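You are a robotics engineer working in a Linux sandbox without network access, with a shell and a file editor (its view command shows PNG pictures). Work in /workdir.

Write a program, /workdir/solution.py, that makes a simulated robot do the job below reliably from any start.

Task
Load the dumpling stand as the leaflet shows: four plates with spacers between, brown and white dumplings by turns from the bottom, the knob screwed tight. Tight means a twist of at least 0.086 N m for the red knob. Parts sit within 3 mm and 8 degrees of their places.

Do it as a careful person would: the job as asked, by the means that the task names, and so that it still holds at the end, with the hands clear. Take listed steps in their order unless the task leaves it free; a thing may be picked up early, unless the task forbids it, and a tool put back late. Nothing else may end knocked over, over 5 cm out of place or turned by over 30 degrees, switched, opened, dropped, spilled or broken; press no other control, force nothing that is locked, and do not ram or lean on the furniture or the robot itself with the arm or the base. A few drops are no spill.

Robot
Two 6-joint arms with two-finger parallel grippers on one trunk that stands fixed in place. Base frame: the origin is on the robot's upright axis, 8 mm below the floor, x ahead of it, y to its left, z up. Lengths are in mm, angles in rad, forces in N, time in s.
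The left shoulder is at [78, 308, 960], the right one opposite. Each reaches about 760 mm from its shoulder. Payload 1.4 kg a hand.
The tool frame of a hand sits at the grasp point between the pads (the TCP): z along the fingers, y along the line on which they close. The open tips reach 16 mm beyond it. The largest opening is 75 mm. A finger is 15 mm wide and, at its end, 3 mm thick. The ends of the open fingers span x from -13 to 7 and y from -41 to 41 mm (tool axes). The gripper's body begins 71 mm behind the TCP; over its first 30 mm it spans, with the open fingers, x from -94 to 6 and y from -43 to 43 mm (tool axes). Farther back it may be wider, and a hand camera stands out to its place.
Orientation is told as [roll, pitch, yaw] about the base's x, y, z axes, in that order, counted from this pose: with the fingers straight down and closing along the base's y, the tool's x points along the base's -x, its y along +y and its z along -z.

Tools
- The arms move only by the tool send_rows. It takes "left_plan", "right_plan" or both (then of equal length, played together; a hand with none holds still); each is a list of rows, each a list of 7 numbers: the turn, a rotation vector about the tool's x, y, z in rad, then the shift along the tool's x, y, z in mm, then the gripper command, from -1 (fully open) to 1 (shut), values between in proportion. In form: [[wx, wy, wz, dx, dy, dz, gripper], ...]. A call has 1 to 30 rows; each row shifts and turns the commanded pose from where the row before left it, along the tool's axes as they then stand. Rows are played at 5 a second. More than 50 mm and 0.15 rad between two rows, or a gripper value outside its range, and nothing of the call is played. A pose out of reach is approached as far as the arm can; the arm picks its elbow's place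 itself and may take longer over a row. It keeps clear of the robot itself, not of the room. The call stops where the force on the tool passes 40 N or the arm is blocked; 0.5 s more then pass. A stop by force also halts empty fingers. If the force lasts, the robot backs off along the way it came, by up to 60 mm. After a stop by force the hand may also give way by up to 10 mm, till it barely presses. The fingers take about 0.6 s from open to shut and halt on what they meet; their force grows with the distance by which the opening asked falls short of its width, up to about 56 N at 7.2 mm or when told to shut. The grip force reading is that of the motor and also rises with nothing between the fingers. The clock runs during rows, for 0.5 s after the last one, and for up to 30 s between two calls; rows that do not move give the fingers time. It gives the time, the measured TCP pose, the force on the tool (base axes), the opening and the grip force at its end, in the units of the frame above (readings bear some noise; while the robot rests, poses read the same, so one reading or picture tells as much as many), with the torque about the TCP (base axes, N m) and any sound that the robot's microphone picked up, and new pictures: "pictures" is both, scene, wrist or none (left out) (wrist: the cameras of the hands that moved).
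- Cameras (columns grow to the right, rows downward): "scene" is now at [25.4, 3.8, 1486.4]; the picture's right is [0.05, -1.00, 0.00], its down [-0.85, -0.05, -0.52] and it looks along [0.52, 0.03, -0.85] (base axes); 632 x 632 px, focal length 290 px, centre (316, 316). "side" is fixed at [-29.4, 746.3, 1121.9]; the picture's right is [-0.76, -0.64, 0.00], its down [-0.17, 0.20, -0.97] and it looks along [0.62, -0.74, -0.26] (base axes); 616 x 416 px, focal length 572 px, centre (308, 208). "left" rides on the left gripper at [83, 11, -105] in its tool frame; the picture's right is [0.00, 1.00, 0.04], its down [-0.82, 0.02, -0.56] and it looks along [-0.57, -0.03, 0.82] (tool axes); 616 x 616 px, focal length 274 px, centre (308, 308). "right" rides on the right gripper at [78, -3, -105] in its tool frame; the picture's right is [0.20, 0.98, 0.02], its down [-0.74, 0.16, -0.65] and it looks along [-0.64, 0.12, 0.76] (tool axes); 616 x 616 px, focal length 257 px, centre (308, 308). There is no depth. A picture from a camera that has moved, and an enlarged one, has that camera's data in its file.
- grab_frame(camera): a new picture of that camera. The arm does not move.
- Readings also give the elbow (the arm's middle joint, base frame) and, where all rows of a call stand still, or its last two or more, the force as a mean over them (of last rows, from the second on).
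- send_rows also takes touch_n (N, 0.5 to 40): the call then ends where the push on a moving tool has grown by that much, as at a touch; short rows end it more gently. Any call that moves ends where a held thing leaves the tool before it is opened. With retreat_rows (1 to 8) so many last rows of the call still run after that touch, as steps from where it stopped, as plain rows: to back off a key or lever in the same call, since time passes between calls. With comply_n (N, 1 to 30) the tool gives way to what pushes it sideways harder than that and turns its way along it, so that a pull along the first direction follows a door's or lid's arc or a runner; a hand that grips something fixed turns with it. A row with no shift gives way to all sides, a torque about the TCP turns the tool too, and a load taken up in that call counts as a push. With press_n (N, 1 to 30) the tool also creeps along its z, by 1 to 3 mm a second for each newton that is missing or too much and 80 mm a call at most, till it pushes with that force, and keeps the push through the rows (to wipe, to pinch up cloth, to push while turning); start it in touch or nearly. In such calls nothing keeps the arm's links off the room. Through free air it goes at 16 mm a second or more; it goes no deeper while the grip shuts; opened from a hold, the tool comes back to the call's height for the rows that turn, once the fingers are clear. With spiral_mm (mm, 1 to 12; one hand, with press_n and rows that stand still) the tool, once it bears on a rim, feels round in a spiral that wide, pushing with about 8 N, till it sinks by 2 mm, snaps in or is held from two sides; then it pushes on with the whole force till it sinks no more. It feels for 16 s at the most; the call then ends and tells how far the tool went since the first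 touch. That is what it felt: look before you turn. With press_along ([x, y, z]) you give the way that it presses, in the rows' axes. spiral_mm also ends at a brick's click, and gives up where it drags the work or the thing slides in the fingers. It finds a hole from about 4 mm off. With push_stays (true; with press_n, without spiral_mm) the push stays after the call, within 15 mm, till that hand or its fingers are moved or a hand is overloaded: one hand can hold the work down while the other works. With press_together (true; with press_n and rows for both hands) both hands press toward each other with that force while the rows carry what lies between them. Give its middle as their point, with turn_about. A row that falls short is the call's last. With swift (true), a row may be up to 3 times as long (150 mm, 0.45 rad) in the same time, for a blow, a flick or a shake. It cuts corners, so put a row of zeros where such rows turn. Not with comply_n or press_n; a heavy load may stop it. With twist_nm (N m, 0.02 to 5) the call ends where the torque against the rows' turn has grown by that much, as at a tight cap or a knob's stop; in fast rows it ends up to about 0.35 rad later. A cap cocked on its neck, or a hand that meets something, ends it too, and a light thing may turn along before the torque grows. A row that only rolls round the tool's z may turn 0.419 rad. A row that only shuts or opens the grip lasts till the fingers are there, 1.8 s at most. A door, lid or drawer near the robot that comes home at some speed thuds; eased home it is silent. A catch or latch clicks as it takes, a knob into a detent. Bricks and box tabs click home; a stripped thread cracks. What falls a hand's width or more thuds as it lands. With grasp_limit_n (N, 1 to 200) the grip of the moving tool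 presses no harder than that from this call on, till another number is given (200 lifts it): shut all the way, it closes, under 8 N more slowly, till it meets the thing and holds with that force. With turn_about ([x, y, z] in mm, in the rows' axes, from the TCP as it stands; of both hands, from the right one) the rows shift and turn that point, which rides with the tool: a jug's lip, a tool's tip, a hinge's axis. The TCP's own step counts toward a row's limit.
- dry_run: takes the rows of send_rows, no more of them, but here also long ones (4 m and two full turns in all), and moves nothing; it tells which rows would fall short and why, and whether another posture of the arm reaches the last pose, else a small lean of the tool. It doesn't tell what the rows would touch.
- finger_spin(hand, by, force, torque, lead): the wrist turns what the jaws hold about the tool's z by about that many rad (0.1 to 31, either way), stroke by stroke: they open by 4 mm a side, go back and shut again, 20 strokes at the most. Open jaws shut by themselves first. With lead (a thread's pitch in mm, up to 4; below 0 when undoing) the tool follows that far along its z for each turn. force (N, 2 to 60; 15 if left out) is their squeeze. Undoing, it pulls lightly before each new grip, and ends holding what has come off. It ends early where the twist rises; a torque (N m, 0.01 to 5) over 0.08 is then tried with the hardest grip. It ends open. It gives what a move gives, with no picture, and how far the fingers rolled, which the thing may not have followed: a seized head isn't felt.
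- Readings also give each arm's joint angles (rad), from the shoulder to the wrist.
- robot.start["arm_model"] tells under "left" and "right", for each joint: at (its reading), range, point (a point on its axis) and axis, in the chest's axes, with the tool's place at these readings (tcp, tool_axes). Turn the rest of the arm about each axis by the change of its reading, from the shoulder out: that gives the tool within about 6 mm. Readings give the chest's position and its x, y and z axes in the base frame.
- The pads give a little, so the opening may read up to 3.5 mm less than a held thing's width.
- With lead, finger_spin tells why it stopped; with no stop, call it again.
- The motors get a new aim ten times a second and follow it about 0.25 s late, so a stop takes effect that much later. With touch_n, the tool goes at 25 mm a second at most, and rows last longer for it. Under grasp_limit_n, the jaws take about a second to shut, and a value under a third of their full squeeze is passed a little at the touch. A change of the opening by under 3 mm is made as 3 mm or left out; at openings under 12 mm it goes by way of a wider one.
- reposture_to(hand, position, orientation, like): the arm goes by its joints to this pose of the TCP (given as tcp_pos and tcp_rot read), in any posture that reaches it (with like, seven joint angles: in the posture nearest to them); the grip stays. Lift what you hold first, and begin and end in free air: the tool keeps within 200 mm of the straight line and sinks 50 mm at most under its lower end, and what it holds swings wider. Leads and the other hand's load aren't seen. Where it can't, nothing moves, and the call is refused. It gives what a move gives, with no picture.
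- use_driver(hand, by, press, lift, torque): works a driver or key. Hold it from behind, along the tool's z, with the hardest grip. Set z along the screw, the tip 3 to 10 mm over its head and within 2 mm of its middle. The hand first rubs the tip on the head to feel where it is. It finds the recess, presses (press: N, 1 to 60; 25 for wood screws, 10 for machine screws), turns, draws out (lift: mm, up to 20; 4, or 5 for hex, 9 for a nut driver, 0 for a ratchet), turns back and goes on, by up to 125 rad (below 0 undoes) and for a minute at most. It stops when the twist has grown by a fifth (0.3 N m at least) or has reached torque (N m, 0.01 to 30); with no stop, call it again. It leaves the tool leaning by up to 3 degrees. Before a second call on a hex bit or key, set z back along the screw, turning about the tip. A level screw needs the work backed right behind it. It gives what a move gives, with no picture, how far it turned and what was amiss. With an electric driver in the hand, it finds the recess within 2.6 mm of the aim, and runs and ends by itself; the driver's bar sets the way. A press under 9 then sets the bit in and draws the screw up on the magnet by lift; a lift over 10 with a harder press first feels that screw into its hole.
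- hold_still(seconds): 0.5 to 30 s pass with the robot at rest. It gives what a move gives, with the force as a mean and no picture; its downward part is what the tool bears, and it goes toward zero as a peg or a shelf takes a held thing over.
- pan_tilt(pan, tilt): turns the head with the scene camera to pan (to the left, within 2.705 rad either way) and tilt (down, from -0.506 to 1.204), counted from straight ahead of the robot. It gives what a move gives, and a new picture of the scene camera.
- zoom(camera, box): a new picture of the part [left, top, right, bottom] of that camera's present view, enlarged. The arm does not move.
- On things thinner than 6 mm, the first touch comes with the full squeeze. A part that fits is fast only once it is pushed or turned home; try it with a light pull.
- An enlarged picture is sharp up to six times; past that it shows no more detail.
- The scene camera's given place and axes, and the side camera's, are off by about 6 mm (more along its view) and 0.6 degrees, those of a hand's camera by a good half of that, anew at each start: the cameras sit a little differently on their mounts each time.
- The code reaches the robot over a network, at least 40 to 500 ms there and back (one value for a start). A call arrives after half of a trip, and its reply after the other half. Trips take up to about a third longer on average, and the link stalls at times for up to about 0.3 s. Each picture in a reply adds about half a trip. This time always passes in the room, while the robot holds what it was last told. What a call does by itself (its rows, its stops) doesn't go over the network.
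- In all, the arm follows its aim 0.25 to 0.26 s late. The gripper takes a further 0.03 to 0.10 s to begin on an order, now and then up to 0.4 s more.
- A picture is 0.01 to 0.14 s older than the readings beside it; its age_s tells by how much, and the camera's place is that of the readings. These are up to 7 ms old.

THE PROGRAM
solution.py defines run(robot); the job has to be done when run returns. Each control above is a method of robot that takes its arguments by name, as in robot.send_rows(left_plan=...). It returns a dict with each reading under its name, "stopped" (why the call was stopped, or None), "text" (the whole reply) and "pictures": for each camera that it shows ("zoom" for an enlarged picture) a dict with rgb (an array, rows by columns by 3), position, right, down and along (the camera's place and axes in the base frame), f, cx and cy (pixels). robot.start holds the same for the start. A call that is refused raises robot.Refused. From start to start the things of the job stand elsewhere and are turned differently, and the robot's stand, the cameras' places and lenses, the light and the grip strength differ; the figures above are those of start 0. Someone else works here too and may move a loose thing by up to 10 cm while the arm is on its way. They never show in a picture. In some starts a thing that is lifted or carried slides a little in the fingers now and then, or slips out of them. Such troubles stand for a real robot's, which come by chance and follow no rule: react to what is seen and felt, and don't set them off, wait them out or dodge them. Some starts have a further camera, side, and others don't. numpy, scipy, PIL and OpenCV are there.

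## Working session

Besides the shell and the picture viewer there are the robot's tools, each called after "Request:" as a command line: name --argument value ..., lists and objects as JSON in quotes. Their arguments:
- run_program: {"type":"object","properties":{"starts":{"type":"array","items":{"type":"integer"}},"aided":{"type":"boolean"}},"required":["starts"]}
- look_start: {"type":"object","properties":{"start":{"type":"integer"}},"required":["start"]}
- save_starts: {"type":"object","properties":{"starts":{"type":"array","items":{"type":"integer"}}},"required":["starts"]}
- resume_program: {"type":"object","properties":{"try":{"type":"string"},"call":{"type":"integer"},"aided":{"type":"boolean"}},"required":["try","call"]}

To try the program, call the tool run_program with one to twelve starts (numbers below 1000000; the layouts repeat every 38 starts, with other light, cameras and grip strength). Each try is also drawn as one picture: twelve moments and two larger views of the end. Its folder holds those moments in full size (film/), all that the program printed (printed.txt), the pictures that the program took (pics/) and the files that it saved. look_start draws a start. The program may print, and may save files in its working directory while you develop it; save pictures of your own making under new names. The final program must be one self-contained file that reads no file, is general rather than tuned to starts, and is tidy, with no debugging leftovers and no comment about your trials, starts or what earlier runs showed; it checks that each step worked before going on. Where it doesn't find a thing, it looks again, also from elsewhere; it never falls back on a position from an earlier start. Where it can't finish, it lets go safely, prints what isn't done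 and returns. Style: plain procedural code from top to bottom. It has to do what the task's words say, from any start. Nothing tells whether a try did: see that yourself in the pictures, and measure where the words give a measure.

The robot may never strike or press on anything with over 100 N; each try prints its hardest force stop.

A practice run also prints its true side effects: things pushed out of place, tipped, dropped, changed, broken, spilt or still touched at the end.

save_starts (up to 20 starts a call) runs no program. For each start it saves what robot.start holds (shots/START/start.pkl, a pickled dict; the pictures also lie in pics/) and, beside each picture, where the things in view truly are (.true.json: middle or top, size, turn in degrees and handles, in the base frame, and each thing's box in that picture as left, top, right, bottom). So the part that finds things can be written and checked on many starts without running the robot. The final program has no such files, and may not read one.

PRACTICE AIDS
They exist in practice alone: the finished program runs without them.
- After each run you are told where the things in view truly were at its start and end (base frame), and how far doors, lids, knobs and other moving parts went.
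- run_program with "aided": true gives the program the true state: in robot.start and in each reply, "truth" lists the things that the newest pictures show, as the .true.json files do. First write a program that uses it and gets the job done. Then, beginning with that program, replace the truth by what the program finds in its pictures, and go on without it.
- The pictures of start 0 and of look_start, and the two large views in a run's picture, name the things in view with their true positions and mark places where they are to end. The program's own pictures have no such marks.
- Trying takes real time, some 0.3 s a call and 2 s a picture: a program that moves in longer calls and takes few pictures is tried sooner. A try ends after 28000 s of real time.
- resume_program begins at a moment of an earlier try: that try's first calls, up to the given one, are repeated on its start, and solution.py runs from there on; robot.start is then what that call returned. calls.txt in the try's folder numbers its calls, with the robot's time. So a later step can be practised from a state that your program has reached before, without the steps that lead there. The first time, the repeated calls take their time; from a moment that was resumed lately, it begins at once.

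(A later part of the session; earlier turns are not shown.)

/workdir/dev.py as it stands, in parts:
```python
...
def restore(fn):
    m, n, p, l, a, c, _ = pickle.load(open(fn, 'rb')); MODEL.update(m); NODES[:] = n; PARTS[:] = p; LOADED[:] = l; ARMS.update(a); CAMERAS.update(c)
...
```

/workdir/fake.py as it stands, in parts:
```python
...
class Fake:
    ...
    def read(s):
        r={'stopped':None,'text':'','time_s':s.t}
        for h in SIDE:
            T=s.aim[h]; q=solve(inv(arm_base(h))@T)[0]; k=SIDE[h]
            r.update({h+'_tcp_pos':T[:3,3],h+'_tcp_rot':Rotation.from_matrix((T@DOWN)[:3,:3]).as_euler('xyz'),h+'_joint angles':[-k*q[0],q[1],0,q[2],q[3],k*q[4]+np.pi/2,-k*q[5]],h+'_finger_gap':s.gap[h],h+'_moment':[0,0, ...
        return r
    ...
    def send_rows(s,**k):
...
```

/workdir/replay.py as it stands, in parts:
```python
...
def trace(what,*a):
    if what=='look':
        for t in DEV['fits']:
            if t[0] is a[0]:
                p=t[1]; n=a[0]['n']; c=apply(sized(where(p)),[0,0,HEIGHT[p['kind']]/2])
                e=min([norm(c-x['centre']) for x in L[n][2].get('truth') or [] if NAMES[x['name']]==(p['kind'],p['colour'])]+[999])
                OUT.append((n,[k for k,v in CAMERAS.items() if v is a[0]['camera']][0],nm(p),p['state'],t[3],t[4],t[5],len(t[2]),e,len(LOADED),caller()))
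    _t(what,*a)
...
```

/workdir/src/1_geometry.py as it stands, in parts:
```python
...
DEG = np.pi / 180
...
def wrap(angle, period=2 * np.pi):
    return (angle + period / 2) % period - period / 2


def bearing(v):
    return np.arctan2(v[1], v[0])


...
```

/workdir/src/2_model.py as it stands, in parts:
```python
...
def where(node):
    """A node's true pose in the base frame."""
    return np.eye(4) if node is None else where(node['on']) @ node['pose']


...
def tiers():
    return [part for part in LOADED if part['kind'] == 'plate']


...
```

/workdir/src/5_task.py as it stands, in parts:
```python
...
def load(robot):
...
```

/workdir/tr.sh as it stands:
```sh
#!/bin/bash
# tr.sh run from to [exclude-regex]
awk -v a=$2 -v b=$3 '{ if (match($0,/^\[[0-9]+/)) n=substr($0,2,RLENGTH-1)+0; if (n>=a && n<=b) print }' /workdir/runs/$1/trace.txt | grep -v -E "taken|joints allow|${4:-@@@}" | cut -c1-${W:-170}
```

```bash
cd /workdir && W=200 ./tr.sh 017_start6 236 255 "seek"; grep -h "NOTE final" runs/017_start{0,13,17}/trace.txt | cut -d' ' -f5- | paste - - - - - | cut -c1-150
```

```text
[236 542s] look right inspect<set_in s=0.940 5 
[236 542s] NOTE placed True 0.45 3.27 0.23
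[236 542s] STEP 4 spacer black []
[236 542s] PLAN 22.21 sp20 [329. -38. 763.] right [64. 54.] [ 462. -126.  791.] -0.02
[237 548s]   drive right 19 [ 1  1  1 -1 -1  1] [-13.5   1.7  -4.2   0.3   1.9 -21.2] F [-0.4, -0.2, 0.8] gap 30.40
[238 548s] look right behold<pick s=0.940 5 pl1:0.51/0
[239 551s]   drive right 5 [ 1  1 -1 -1 -1 -1] [-10.9  -6.1  13.3  -5.7  -0.8  -9.6] F [-1.3, -0.6, 1.2] gap 30.40
[240 552s]   drive right 1 [-1 -1  1  0  0 -1] [-5.1 -7.7  2.   7.3  0.  -6.2] F [0.7, 0.5, -0.2] gap 30.40
[240 552s]  settle pick<fetch right 1 [ 0.83 -1.06  1.49]
[241 554s] TRUTH steamer plate (287.0, -132.0, 779.0, 165, -42.0)
[241 554s] TRUTH black spacer (275.0, -164.0, 760.0, 1, -54.0)
[241 554s]   drive right 5 [ 1  1 -1 -1 -1  1] [ -4.3  13.8   4.8 -20.    7.2 -16.9] F [-1.8, -2.8, 8.5] gap 30.40
[242 554s] look right behold<pick s=0.940 5 pl2:0.07/0 pl0:0.08/9(-1.1 0.4 -2.0|0.2 0.0) pl1:0.04/1 br6:0.10/0 sp20:0.22/5
[243 554s] TRUTH steamer plate (287.0, -132.0, 780.0, 165, -42.0)
[243 554s] look left behold<pick s=0.940 15 
[244 556s] TRUTH steamer plate (289.0, -132.0, 779.0, 165, -41.0)
[244 556s] TRUTH black spacer (277.0, -163.0, 760.0, 5, -54.0)
[244 556s]   drive right 1 [-1  1  0 -1  1 -1] [ -0.9  21.3   0.   -9.5   6.1 -19.4] F [-2.6, -2.3, 13.4] gap 30.40
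[245 558s] TRUTH steamer plate (290.0, -132.0, 779.0, 164, -41.0)
[245 558s] TRUTH black spacer (278.0, -163.0, 760.0, 5, -54.0)
[245 558s]   drive right 1 [ 0  1  0 -1  1 -1] [ -8.1  19.6  -0.    0.6   8.6 -17.7] F [-3.2, -2.2, 14.4] gap 30.40
[246 559s] TRUTH steamer plate (291.0, -132.0, 779.0, 164, -41.0)
[246 559s] TRUTH black spacer (279.0, -162.0, 760.0, 5, -54.0)
[246 559s]   drive right 1 [ 0  1  0  0  1 -1] [  0.   17.2   0.    6.6   4.9 -12.2] F [-2.6, -2.5, 16.4] gap 30.40
[247 560s] TRUTH steamer plate (292.0, -132.0, 779.0, 164, -41.0)
[247 560s] TRUTH black spacer (279.0, -162.0, 760.0, 6, -53.0)
[247 560s]   drive right 1 [ 0  1  0  0  1 -1] [ 0.  17.4  0.   9.5  6.2 -6.1] F [-3.6, -2.8, 17.5] gap 30.40
[248 561s] TRUTH steamer plate (293.0, -132.0, 779.0, 164, -40.0)
[248 561s] TRUTH black spacer (280.0, -162.0, 761.0, 10, -53.0)
[248 561s]   drive right 1 [ 0  1  0  0  1 -1] [-0.  18.3 -0.   8.7  6.8  3.4] F [-3.0, -3.2, 18.8] gap 30.40
[249 562s] TRUTH steamer plate (294.0, -132.0, 778.0, 164, -40.0)
[249 562s] TRUTH black spacer (281.0, -161.0, 761.0, 15, -52.0)
[249 562s]   drive right 1 [0 1 0 1 1 0] [ 0.  10.5 -0.  15.6  5.8  7.6] F [-3.6, -2.4, 20.3] gap 30.40
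[250 564s] TRUTH steamer plate (295.0, -132.0, 779.0, 164, -40.0)
[250 564s] TRUTH black spacer (282.0, -160.0, 761.0, 16, -52.0)
[250 564s]   drive right 1 [0 1 0 1 1 1] [-0.   9.   0.  16.9  5.8  1.6] F [-2.2, -3.1, 20.8] gap 30.40
[251 565s] TRUTH steamer plate (295.0, -131.0, 778.0, 164, -41.0)
[251 565s] TRUTH black spacer (282.0, -160.0, 761.0, 16, -53.0)
[251 565s]   drive right 1 [ 1  0  0  1 -1  1] [ 5.8  0.   9.8 27.4  1.3  5. ] F [-0.6, -2.1, 15.4] gap 30.40
[252 566s] TRUTH steamer plate (295.0, -130.0, 778.0, 164, -40.0)
[252 566s] TRUTH black spacer (282.0, -159.0, 761.0, 16, -52.0)
[252 566s]   drive right 1 [ 0  0  0  1  1 -1] [-0.  -0.  11.1 24.5 -1.   7.9] F [-1.4, -0.4, 16.0] gap 30.40
[253 567s]   drive right 1 [0 0 0 1 0 1] [ 0.  -0.   0.  31.1 -0.   2.7] F [-1.2, -0.8, 14.1] gap 30.40
[253 567s]  settle pick<fetch right 9 [-5.39 -3.67 -5.2 ]
[254 569s] TRUTH black spacer (337.0, -48.0, 760.0, 0, 151.0)
[254 569s] TRUTH steamer plate (297.0, -131.0, 778.0, 164, -43.0)
[254 569s] TRUTH black spacer (283.0, -158.0, 761.0, 16, -53.0)
[254 569s] NOTE gap 5.80 16.92
[254 569s] NOTE TROUBLE the fingers did not get hold of the spacer 
[254 569s] STEP 4 spacer black []
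[255 570s] TRUTH steamer plate (297.0, -130.0, 779.0, 164, -41.0)
[255 570s] TRUTH black spacer (283.0, -158.0, 762.0, 16, -51.0)
pl3 True 0 1.15 0.25	br9 False 0 1.38 0.45	br7 True 0 1.40 0.46	br8 True 0 0.57 0.32	sp18 False 0 0.72 0.46
pl2 True 0 0.91 0.24	wh15 False 0 0.64 0.28	wh16 True 0 0.70 0.32	wh13 True 0 0.42 0.14	sp20 False 0 0.40 0.28
pl0 True 0 0.51 0.27	br10 False 0 1.81 0.75	br5 True 0 0.12 0.84	br6 True 0 0.49 0.69	sp19 False 0 0.27 0.07
pl1 True 0 0.26 0.27	wh14 True 0 0.18 0.20	wh11 True 0 0.47 0.27	wh12 True 0 0.63 0.38	kn17 True 0 0.85 0.43
pl2 True 0 0.64 0.18	br7 False 0 0.48 0.59	br9 True 0 2.09 0.29	br8 True 0 0.74 0.53	sp18 False 0 0.43 0.39
pl1 True 0 0.77 0.16	wh12 False 0 0.38 0.20	wh13 True 0 0.77 0.34	wh15 True 0 0.32 1.30	sp19 False 0 0.36 0.23
pl3 True 0 0.41 0.13	br6 False 0 0.15 0.39	br5 True 0 0.67 0.43	br10 True 0 0.87 0.44	sp20 False 0 0.27 0.29
pl0 True 0 0.26 0.26	wh14 True 0 0.93 0.14	wh16 True 0 0.41 0.28	wh11 True 0 0.54 0.60	kn17 True 0 0.46 1.21
pl3 True 0 0.54 0.36	br7 False 0 0.82 0.71	br9 True 0 0.49 0.50	br10 True 0 0.72 0.35	sp20 False 0 0.60 0.38
pl2 True 0 0.57 0.29	wh11 False 0 0.13 0.31	wh12 True 0 0.21 0.33	wh15 True 0 1.60 0.06	sp19 False 0 0.74 0.35
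pl1 True 0 0.85 0.24	br6 True 0 0.60 0.59	br8 True 0 1.69 0.58	br5 True 0 0.89 0.51	sp18 False 0 0.71 0.53
pl0 True 0 0.56 0.29	wh13 True 0 0.31 0.66	wh14 True 0 0.70 0.51	wh16 True 1 0.22 0.26	kn17 True 0 0.35 0.41
```

```bash
cd /workdir && cat > fin.py <<'E'
import pickle,glob,sys,numpy as np
np.set_printoptions(precision=1,suppress=True,linewidth=200)
for d in sorted(glob.glob(f'/workdir/runs/{sys.argv[1]}*')):
    L=pickle.load(open(d+'/log.pkl','rb')); S=None; hist={}
    steps=[int(l[1:].split()[0]) for l in open(d+'/trace.txt') if 'STEP 19 knob' in l]
    for n,(a,k,r) in enumerate(L):
        for t in r.get('truth') or []:
            if t['name']=='stand foot': S=t
        for t in r.get('truth') or []:
            if t['name']=='steamer plate' and S and steps and n>=steps[0]-30:
                h=(t['centre'][2]-S['foot_top_z'][0])/S['size'][2]*195; hist.setdefault(round((h-27.6)/46),[]).append((n,t['yaw'],t['tilt']))
    if len(hist)==4:
        def rel(y): y=np.array(y); return (y-y[0]+60)%120-60
        print(d[-11:],'before knob',rel([hist[i][0][1] for i in range(4)]),'end',rel([hist[i][-1][1] for i in range(4)]),[hist[i][-1][0] for i in range(4)],len(L))
E
python3 fin.py 017; ls start0/pics shots/0/pics
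```

```text
shots/0/pics:
000_left.json
000_left.png
000_left.true.json
000_right.json
000_right.png
000_right.true.json
000_scene.json
000_scene.png
000_scene.true.json
000_side.json
000_side.png
000_side.true.json

start0/pics:
000_left.json
000_left.png
000_right.json
000_right.png
000_scene.json
000_scene.png
000_side.json
000_side.png
```

```bash
cd /workdir && python3 - <<'E'
import pickle
for s in (0,13,17,4):
    L=pickle.load(open(f'/workdir/runs/017_start{s}/log.pkl','rb')); h={}
    for n,(a,k,r) in enumerate(L):
        for t in r.get('truth') or []:
            if t['name']=='steamer plate' and n>600: h.setdefault(round(t['centre'][2]/6)*6,[]).append((n,t['yaw']))
    print(s,{k:(v[0],v[-1]) for k,v in sorted(h.items())})
E
```

```text
0 {768: ((601, 93.0), (602, 93.0)), 786: ((603, 93.0), (604, 93.0)), 828: ((601, 113.0), (1100, 74.0)), 876: ((601, -8.0), (1100, -50.0)), 918: ((623, 92.0), (1100, -163.0)), 936: ((622, 92.0), (622, 92.0)), 948: ((608, 92.0), (621, 92.0)), 954: ((615, 92.0), (619, 92.0)), 960: ((609, 92.0), (620, 92.0)), 966: ((617, 92.0), (617, 92.0)), 972: ((605, 92.0), (607, 92.0))}
13 {780: ((601, -134.0), (907, -144.0)), 822: ((601, -16.0), (907, -28.0)), 912: ((601, 112.0), (907, -25.0))}
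17 {786: ((601, -117.0), (834, -124.0)), 876: ((601, -122.0), (834, -129.0)), 918: ((817, 3.0), (834, -13.0)), 924: ((601, 3.0), (816, 3.0))}
4 {822: ((601, -125.0), (881, -141.0)), 864: ((601, 115.0), (881, 99.0)), 906: ((601, 120.0), (881, 103.0)), 912: ((819, 120.0), (873, 103.0))}
```

View /workdir/start0/pics/000_scene.png

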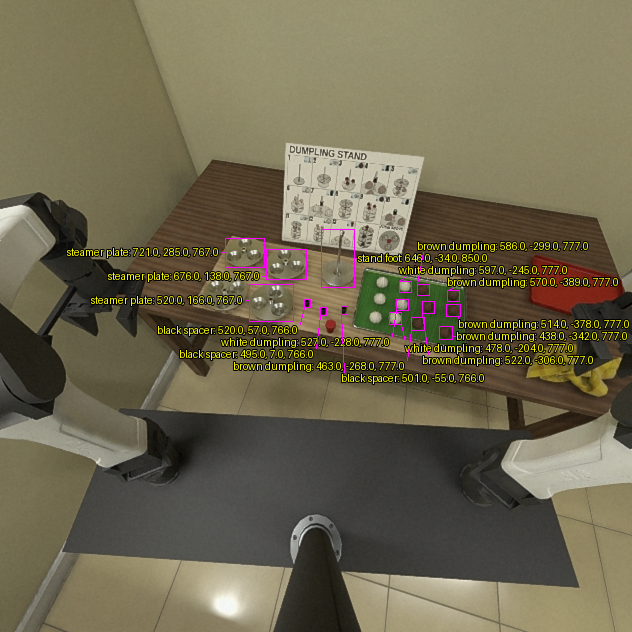

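```bash
cd /workdir && cat > fin.py <<'E'
import pickle,glob,sys,numpy as np
exec(open('/workdir/dev.py').read())
for d in sorted(glob.glob(f'/workdir/runs/{sys.argv[1]}*')):
    L=pickle.load(open(d+'/log.pkl','rb')); S=None; hist={}
    steps=[int(l[1:].split()[0]) for l in open(d+'/trace.txt') if 'STEP 19 knob' in l]
    if not steps: continue
    restore(f'{d}/c{steps[0]:04d}.pkl'); y=np.array([bearing(where(p)[:3,0]) for p in tiers()])/DEG; st=[]
    for n,(a,k,r) in enumerate(L):
        for t in r.get('truth') or []:
            if t['name']=='stand foot': S=t; st+=[t]*(n>=steps[0]-2)
        for t in r.get('truth') or []:
            if t['name']=='steamer plate' and S and n>=steps[0]-2:
                h=(t['centre'][2]-S['foot_top_z'][0])/S['size'][2]*195; hist.setdefault(round((h-27.6)/46),[]).append((n,t['yaw'],t['tilt']))
    print(d[-11:],'model before',wrap(y-y[0],120).round(),'true turn',{i:int(wrap(hist[i][-1][1]-hist[i][0][1],360)) for i in sorted(hist)},'end',{i:int(hist[i][-1][1]%120) for i in sorted(hist)},'foot',*([wrap(st[-1]['yaw']-st[0]['yaw'],360),np.subtract(st[-1]['centre'],st[0]['centre'])] if st else []))
E
python3 fin.py 017; W=140 ./tr.sh 017_start17 800 834 "TRUTH|seek|drive|look"; W=140 ./tr.sh 017_start0 1030 1100 "TRUTH|seek|drive|look"
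```

```text
/017_start0 model before [ 0. -3. -6.  1.] true turn {1: -36, 2: -37, 3: -37} end {1: 74, 2: 70, 3: 77} foot -36.0 [-2. 30.  0.]
/017_start1 model before [ 0. -3. -4. -2.] true turn {0: -8, 1: -8, 2: -8} end {0: 11, 1: 8, 2: 6} foot -7.0 [1. 6. 0.]
017_start13 model before [ 0. -4. -5.  1.] true turn {0: -10, 1: -10, 3: -11} end {0: 96, 1: 92, 3: 95} foot -9.0 [-6.  3.  0.]
017_start15 model before [ 0. -4. -1.  1.] true turn {1: -6, 2: -7, 3: -7} end {1: 106, 2: 108, 3: 110} foot -6.0 [1. 2. 0.]
017_start17 model before [ 0. -3. -5. -0.] true turn {0: -7, 2: -7, 3: -16} end {0: 116, 2: 111, 3: 107} foot -7.0 [-3.  1.  0.]
017_start18 model before [ 0. -2. -2. -1.] true turn {0: -9, 2: -10, 3: -10} end {0: 103, 2: 101, 3: 101} foot -9.0 [-5. -8.  0.]
/017_start4 model before [ 0. -4. -4.  1.] true turn {1: -16, 2: -16, 3: -17} end {1: 99, 2: 99, 3: 103} foot -16.0 [ 1. 15.  0.]
/017_start5 model before [ 0. -4. -3. -1.] true turn {1: -13, 2: -14, 3: -14} end {1: 114, 2: 114, 3: 115} foot -13.0 [-5.  4.  0.]
/017_start9 model before [ 0. -3. -3.  1.] true turn {0: -12, 2: -12, 3: -14} end {0: 106, 2: 102, 3: 105} foot -12.0 [-4.  3.  0.]
[801 1449s]  settle grip_knob<screw_down right 1 [-0.95 -0.35 -0.63]
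[802 1450s] STEP 20 8 []
[804 1454s] NOTE knob turned -65.00 along -0.00 level 179.18 lean 0.03 M [-0.17, 0.01, 0.05]
[806 1460s] NOTE knob turned -65.00 along -0.02 level 178.87 lean 0.03 M [-0.24, 0.19, 0.04]
[811 1469s]  settle grip_knob<screw_down right 1 [ 0.53 -0.8   0.08]
[812 1471s] STEP 20 9 []
[814 1473s] NOTE knob turned -18.57 along 0.05 level 178.76 lean 0.01 M [-0.13, -0.04, -0.01]
[816 1476s] NOTE knob turned -18.57 along 0.04 level 178.80 lean 0.13 M [0.09, -0.17, 0.01]
[818 1479s] NOTE knob turned -18.57 along 0.28 level 178.79 lean 0.04 M [0.03, -0.18, -0.01]
[820 1482s] NOTE knob turned -18.57 along 0.38 level 178.72 lean 0.28 M [0.13, -0.19, 0.04]
[822 1484s] NOTE knob turned -18.57 along 0.01 level 178.61 lean 0.22 M [0.05, -0.19, 0.19]
[824 1487s] NOTE knob turned -18.57 along 0.18 level 178.45 lean 0.15 M [-0.19, 0.06, 0.24]
[826 1490s] NOTE knob turned -18.57 along 6.77 level 178.29 lean 0.13 M [-0.13, 0.08, 0.23]
[828 1495s] STEP 20 []
[832 1502s] NOTE final pl3 True 0 0.54 0.36
[832 1502s] NOTE final br7 False 0 0.82 0.71
[832 1502s] NOTE final br9 True 0 0.49 0.50
[832 1502s] NOTE final br10 True 0 0.72 0.35
[832 1502s] NOTE final sp20 False 0 0.60 0.38
[832 1502s] NOTE final pl2 True 0 0.57 0.29
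[832 1502s] NOTE final wh11 False 0 0.13 0.31
[832 1502s] NOTE final wh12 True 0 0.21 0.33
[832 1502s] NOTE final wh15 True 0 1.60 0.06
[832 1502s] NOTE final sp19 False 0 0.74 0.35
[832 1502s] NOTE final pl1 True 0 0.85 0.24
[832 1502s] NOTE final br6 True 0 0.60 0.59
[832 1502s] NOTE final br8 True 0 1.69 0.58
[832 1502s] NOTE final br5 True 0 0.89 0.51
[832 1502s] NOTE final sp18 False 0 0.71 0.53
[832 1502s] NOTE final pl0 True 0 0.56 0.29
[832 1502s] NOTE final wh13 True 0 0.31 0.66
[832 1502s] NOTE final wh14 True 0 0.70 0.51
[832 1502s] NOTE final wh16 True 1 0.22 0.26
[832 1502s] NOTE final kn17 True 0 0.35 0.41
[834 1513s] END 20 cpu 128.29
[1035 1849s]  settle grip_knob<screw_down right 3 [-0.91 -0.57 -0.87]
[1036 1851s] STEP 20 15 []
[1038 1853s] NOTE knob turned -15.71 along -0.06 level 178.86 lean 0.04 M [-0.01, -0.12, 0.0]
[1040 1856s] NOTE knob turned -15.71 along -0.03 level 178.75 lean 0.14 M [-0.1, -0.02, 0.02]
[1042 1858s] NOTE knob turned -15.71 along 0.04 level 178.63 lean 0.26 M [-0.11, 0.06, 0.04]
[1044 1861s] NOTE knob turned -15.71 along 0.79 level 178.58 lean 0.95 M [-0.08, -0.03, 0.03]
[1046 1864s] NOTE knob turned -15.71 along 1.68 level 178.33 lean 1.63 M [-0.13, -0.14, 0.04]
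[1048 1867s] NOTE knob turned -15.71 along 2.05 level 178.17 lean 1.68 M [-0.06, -0.22, 0.02]
[1050 1870s] NOTE knob turned -15.71 along 0.34 level 178.10 lean 1.46 M [0.02, -0.16, 0.03]
[1064 1890s]  settle grip_knob<screw_down right 9 [ 0.13  0.32 -2.  ]
[1065 1891s] STEP 20 16 []
[1067 1894s] NOTE knob turned -15.71 along -0.08 level 178.47 lean 0.21 M [0.17, -0.08, 0.11]
[1069 1896s] NOTE knob turned -15.71 along 0.00 level 178.50 lean 0.06 M [0.01, -0.01, 0.05]
[1071 1899s] NOTE knob turned -15.71 along 0.14 level 178.38 lean 0.38 M [-0.13, 0.03, 0.07]
[1073 1902s] NOTE knob turned -15.71 along 0.97 level 178.29 lean 1.40 M [-0.1, -0.12, 0.02]
[1075 1905s] NOTE knob turned -15.71 along 9.33 level 178.34 lean 2.21 M [-0.15, -0.23, 0.01]
[1077 1908s] NOTE knob turned -15.71 along 5.46 level 178.32 lean 2.48 M [-0.18, -0.12, 0.04]
[1079 1910s] NOTE knob turned -15.71 along 7.49 level 178.29 lean 2.13 M [-0.04, -0.12, 0.08]
[1087 1924s]  settle grip_knob<screw_down right 4 [-0.29 -0.81 -0.92]
[1088 1926s] STEP 20 17 []
[1090 1928s] NOTE knob turned -15.71 along 0.20 level 178.49 lean 0.36 M [-0.04, 0.13, 0.1]
[1092 1931s] NOTE knob turned -15.71 along 4.18 level 178.47 lean 0.15 M [-0.06, 0.1, 0.23]
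[1094 1936s] STEP 20 []
[1098 1942s] NOTE final pl3 True 0 1.15 0.25
[1098 1942s] NOTE final br9 False 0 1.38 0.45
[1098 1942s] NOTE final br7 True 0 1.40 0.46
[1098 1942s] NOTE final br8 True 0 0.57 0.32
[1098 1942s] NOTE final sp18 False 0 0.72 0.46
[1098 1942s] NOTE final pl2 True 0 0.91 0.24
[1098 1942s] NOTE final wh15 False 0 0.64 0.28
[1098 1942s] NOTE final wh16 True 0 0.70 0.32
[1098 1942s] NOTE final wh13 True 0 0.42 0.14
[1098 1942s] NOTE final sp20 False 0 0.40 0.28
[1098 1942s] NOTE final pl0 True 0 0.51 0.27
[1098 1942s] NOTE final br10 False 0 1.81 0.75
[1098 1942s] NOTE final br5 True 0 0.12 0.84
[1098 1942s] NOTE final br6 True 0 0.49 0.69
[1098 1942s] NOTE final sp19 False 0 0.27 0.07
[1098 1942s] NOTE final pl1 True 0 0.26 0.27
[1098 1942s] NOTE final wh14 True 0 0.18 0.20
[1098 1942s] NOTE final wh11 True 0 0.47 0.27
[1098 1942s] NOTE final wh12 True 0 0.63 0.38
[1098 1942s] NOTE final kn17 True 0 0.85 0.43
[1100 1955s] END 20 cpu 149.13
```

```bash
cd /workdir && cat > kn.sh <<'E'
#!/bin/bash
for d in /workdir/runs/$1*; do echo "$(basename $d): $(grep -E 'knob turned|STEP 20 [0-9]' $d/trace.txt | tail -${2:-11} | awk '/STEP/{printf "|| "; next} {gsub(/[\]\[,]/,""); printf "%.0f/%.1f/%.1f/%s  ", $8,$10,$12,$16}')"; done
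E
chmod +x kn.sh; ./kn.sh 017 12
```

```text
017_start0: 0/178.1/1.5/0.03  || -0/178.5/0.2/0.11  0/178.5/0.1/0.05  0/178.4/0.4/0.07  1/178.3/1.4/0.02  9/178.3/2.2/0.01  5/178.3/2.5/0.04  7/178.3/2.1/0.08  || 0/178.5/0.4/0.1  4/178.5/0.1/0.23  
017_start1: 0/178.1/0.0/0.03  -0/178.0/0.0/0.07  0/178.0/0.0/0.01  0/178.0/0.1/0.03  -0/178.0/0.1/-0.02  0/178.0/0.0/0.03  0/177.9/0.0/0.01  || 0/177.9/0.0/0.01  0/177.8/0.0/0.09  0/177.9/0.0/0.28  7/177.7/0.0/0.22  
017_start13: -0/178.7/0.0/0.02  0/178.6/0.0/-0.01  0/178.5/0.2/0.01  -0/178.5/0.3/-0.06  -0/178.5/0.4/-0.02  || 0/178.4/0.0/0.03  0/178.4/0.0/0.05  0/178.3/0.0/0.03  0/178.3/0.3/0.22  2/178.3/0.8/0.24  7/178.3/1.5/0.33  
017_start15: 0/178.3/0.1/0.0  0/178.2/0.1/0.01  || 0/178.3/0.1/0.04  0/178.2/0.1/0.03  0/178.2/0.1/0.01  0/178.2/0.1/0.0  0/178.2/0.0/0.04  0/178.1/0.1/0.03  2/178.1/0.1/0.03  || 4/177.8/0.0/0.18  
017_start17: -0/179.4/0.0/-0.01  || -0/179.2/0.0/0.05  -0/178.9/0.0/0.04  || 0/178.8/0.0/-0.01  0/178.8/0.1/0.01  0/178.8/0.0/-0.01  0/178.7/0.3/0.04  0/178.6/0.2/0.19  0/178.4/0.1/0.24  7/178.3/0.1/0.23  
017_start18: 0/178.7/0.8/0.07  -0/178.7/1.7/0.01  -0/178.7/2.3/0.08  -0/178.8/2.8/0.06  -0/178.9/2.8/0.01  || 0/178.6/0.6/0.02  0/178.5/0.3/0.0  0/178.6/0.3/0.06  0/178.6/1.1/0.04  0/178.6/1.2/0.32  9/178.4/0.5/0.29  
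017_start2: 
017_start3: 
017_start4: -0/178.6/0.2/0.01  0/178.6/0.1/0.01  -0/178.5/0.5/0.03  -0/178.2/1.6/0.03  0/178.2/2.2/0.01  -0/178.1/2.3/0.03  || 0/178.3/0.2/0.02  0/178.3/0.3/0.05  0/178.3/0.2/0.04  1/178.2/0.9/0.22  14/178.4/1.2/0.21  
017_start5: || 0/178.3/0.1/0.03  -0/178.1/0.1/0.02  -0/178.2/0.0/0.03  0/178.2/0.1/0.04  0/178.2/0.0/0.01  0/178.2/0.1/0.05  0/178.1/0.1/0.0  || 0/178.0/0.2/0.19  2/178.0/0.2/0.33  10/178.1/0.1/0.28  
017_start6: 
017_start9: 0/178.6/0.1/0.04  0/178.5/0.1/0.03  -0/178.5/0.0/0.01  -0/178.3/0.1/0.03  0/178.3/0.2/-0.02  || 0/178.4/0.1/0.04  0/178.4/0.1/0.14  0/178.3/0.1/0.14  1/178.3/0.1/0.27  0/178.2/0.1/0.31  10/178.2/0.4/0.27  
```

```bash
cd /workdir && ls runs/017_start1/c00*.pkl; W=120 ./tr.sh 017_start1 58 67 "TRUTH" | cut -c1-120; cat > solution.py <<'E'
def run(robot):
    def g(gap, n, **k):
        r = robot.send_rows(right_plan=[[0,0,0,0,0,0,1-gap/37.5]]*n, **k)
        return r['right_finger_gap'], r['right_gripper_force'], r['time_s']
    for lim in (1.5, 1.5, 1.5, 1.5, 1.5, 1.5, 2.5, 2.5, 2.5, 4, 4, 4):
        print(lim, g(47, 3, grasp_limit_n=200), g(30.4, 1, grasp_limit_n=lim), g(30.4, 1, grasp_limit_n=lim), g(30.4, 5, grasp_limit_n=lim))
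    print(g(75, 3, grasp_limit_n=200), g(45, 1, grasp_limit_n=1.5), g(45, 1), g(45, 1))
E
```

```text
runs/017_start1/c0001.pkl
runs/017_start1/c0006.pkl
runs/017_start1/c0026.pkl
runs/017_start1/c0057.pkl
runs/017_start1/c0083.pkl
[58 126s]   drive right 4 [-1  1 -1  1  1  1] [-1.7  4.6 -9.3  5.8  0.5  2.2] F [-2.3, -1.1, -0.4] gap 75.00
[58 126s] PLAN 29.94 br9 [ 445. -268.  761.] right [ 5. 45.] [488. 143. 765.] 0.00
[59 132s]   drive right 19 [-1  1  1 -1 -1  1] [-2.9 -5.7 -4.5  5.6  2.5 -2.7] F [0.4, 0.5, 0.2] gap 47.00
[60 132s] look right behold<pick s=1.003 12 
[61 134s]   drive right 5 [-1  1 -1 -1  1 -1] [-2.5 -1.3  9.6 -8.3  2.2  0.4] F [-2.2, 0.4, 0.0] gap 47.00
[61 134s]  settle pick<fetch right 0 [-1.94 -0.82 -0.82]
[62 136s]   drive right 6 [-1  1 -1 -1  1  1] [ 1.4 -2.2  5.  -2.8 -4.6 -0.4] F [-0.5, -0.8, 1.3] gap 47.00
[63 136s] look right behold<pick s=1.003 9 
[64 137s]   drive right 1 [ 0  1  0  0  0 -1] [-0.  -2.9  0.   0.  -0.   5.9] F [-0.3, 0.0, 0.6] gap 47.00
[65 138s]   drive right 1 [0 0 0 0 0 1] [-0.   0.  -0.  -0.   0.  -1.4] F [-0.7, -0.4, -1.1] gap 47.00
[65 138s]  settle pick<fetch right 2 [-0.36 -0.03  0.49]
[66 141s] NOTE gap 30.60 33.12
[67 143s]   drive right 5 [ 1 -1 -1  1 -1  1] [ 1.2 -4.  -0.5  3.6  1.6 -0.6] F [-0.9, 0.1, -1.6] gap 30.60
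```

Request:
resume_program --try "017_start1" --call 65 --aided true

```text
start 1: the program ran to its end; ended at 208 s after 52 calls; force stops 0; side effects: none; picture: runs/018_start1/film.png
truly, at the start (base frame, mm): stand foot middle [526.0, 123.0, 845.0], turned -94.0 degrees; steamer plate middle [543.0, 274.0, 760.0], turned 68.0 degrees; brown dumpling middle [559.0, -248.0, 770.0], turned 108.0 degrees; brown dumpling middle [514.0, -272.0, 770.0], turned 69.0 degrees; brown dumpling middle [439.0, -274.0, 770.0], turned -62.0 degrees; black spacer middle [411.0, 139.0, 759.0], turned -2.0 degrees; steamer plate middle [549.0, 441.0, 760.0], turned -148.0 degrees; white dumpling middle [568.0, -130.0, 770.0], turned 152.0 degrees; white dumpling middle [496.0, -123.0, 770.0], turned -76.0 degrees; white dumpling middle [442.0, -148.0, 770.0], turned -79.0 degrees; black spacer middle [405.0, 89.0, 759.0], turned 153.0 degrees; steamer plate middle [392.0, 272.0, 760.0], turned -178.0 degrees; brown dumpling middle [561.0, -188.0, 770.0], turned -134.0 degrees; brown dumpling middle [495.0, -196.0, 770.0], turned 145.0 degrees; brown dumpling middle [450.0, -211.0, 770.0], turned -108.0 degrees; black spacer middle [403.0, 28.0, 759.0], turned 63.0 degrees
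truly, at the end (base frame, mm): stand foot middle [526.0, 123.0, 845.0], turned -94.0 degrees; steamer plate middle [543.0, 274.0, 760.0], turned 68.0 degrees; brown dumpling middle [559.0, -249.0, 770.0], turned 109.0 degrees; brown dumpling middle [514.0, -273.0, 770.0], turned 69.0 degrees; brown dumpling middle [439.0, -276.0, 770.0], turned -64.0 degrees; black spacer middle [411.0, 139.0, 759.0], turned -2.0 degrees; steamer plate middle [549.0, 441.0, 760.0], turned -148.0 degrees; white dumpling middle [568.0, -131.0, 770.0], turned 152.0 degrees; white dumpling middle [496.0, -124.0, 770.0], turned -76.0 degrees; white dumpling middle [442.0, -150.0, 770.0], turned -78.0 degrees; black spacer middle [405.0, 89.0, 759.0], turned 153.0 degrees; steamer plate middle [527.0, 122.0, 778.0], turned 136.0 degrees; brown dumpling middle [561.0, -189.0, 770.0], turned -134.0 degrees; brown dumpling middle [496.0, -198.0, 770.0], turned 145.0 degrees; brown dumpling middle [450.0, -212.0, 770.0], turned -108.0 degrees; black spacer middle [403.0, 28.0, 759.0], turned 63.0 degrees
1.5 (47.0, 0.1, 139.2) (32.2, 1.1, 140.8) (32.2, 0.8, 141.7) (32.2, 1.4, 143.2)
1.5 (47.2, 0.0, 144.7) (32.4, 0.7, 146.5) (32.4, 0.9, 147.3) (32.4, 0.7, 148.9)
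1.5 (47.4, 0.0, 150.3) (32.6, 0.7, 151.9) (32.6, 1.4, 152.7) (32.6, 0.6, 154.3)
1.5 (46.6, 0.1, 155.7) (31.8, 0.7, 157.5) (31.8, 1.1, 158.3) (31.8, 1.5, 159.9)
1.5 (46.8, 0.1, 161.3) (32.0, 1.3, 163.1) (32.2, 1.3, 163.9) (32.2, 1.8, 165.5)
1.5 (47.2, 0.0, 166.9) (32.4, 1.0, 168.7) (32.4, 1.2, 169.5) (32.4, 1.5, 171.1)
2.5 (47.4, 0.2, 172.5) (30.8, 11.6, 174.3) (29.2, 3.5, 174.8) (29.2, 4.4, 176.4)
2.5 (47.2, 0.1, 177.8) (31.2, 9.6, 179.4) (29.2, 3.4, 179.9) (29.2, 4.2, 181.5)
2.5 (47.2, 0.0, 182.9) (31.2, 9.9, 184.5) (29.0, 3.3, 185.0) (29.2, 3.7, 186.6)
4 (47.2, 0.1, 188.0) (30.0, 7.9, 189.6) (29.2, 3.8, 190.1) (29.2, 4.1, 191.7)
4 (47.2, 0.0, 193.1) (30.6, 9.3, 194.7) (29.2, 3.8, 195.1) (29.4, 3.3, 196.7)
4 (47.4, 0.0, 198.1) (30.8, 11.7, 199.7) (29.2, 3.6, 200.2) (29.2, 3.9, 201.8)
(74.8, 0.1, 203.4) (43.8, 0.1, 206.0) (43.8, 0.0, 206.8) (43.8, 0.1, 207.6)
```

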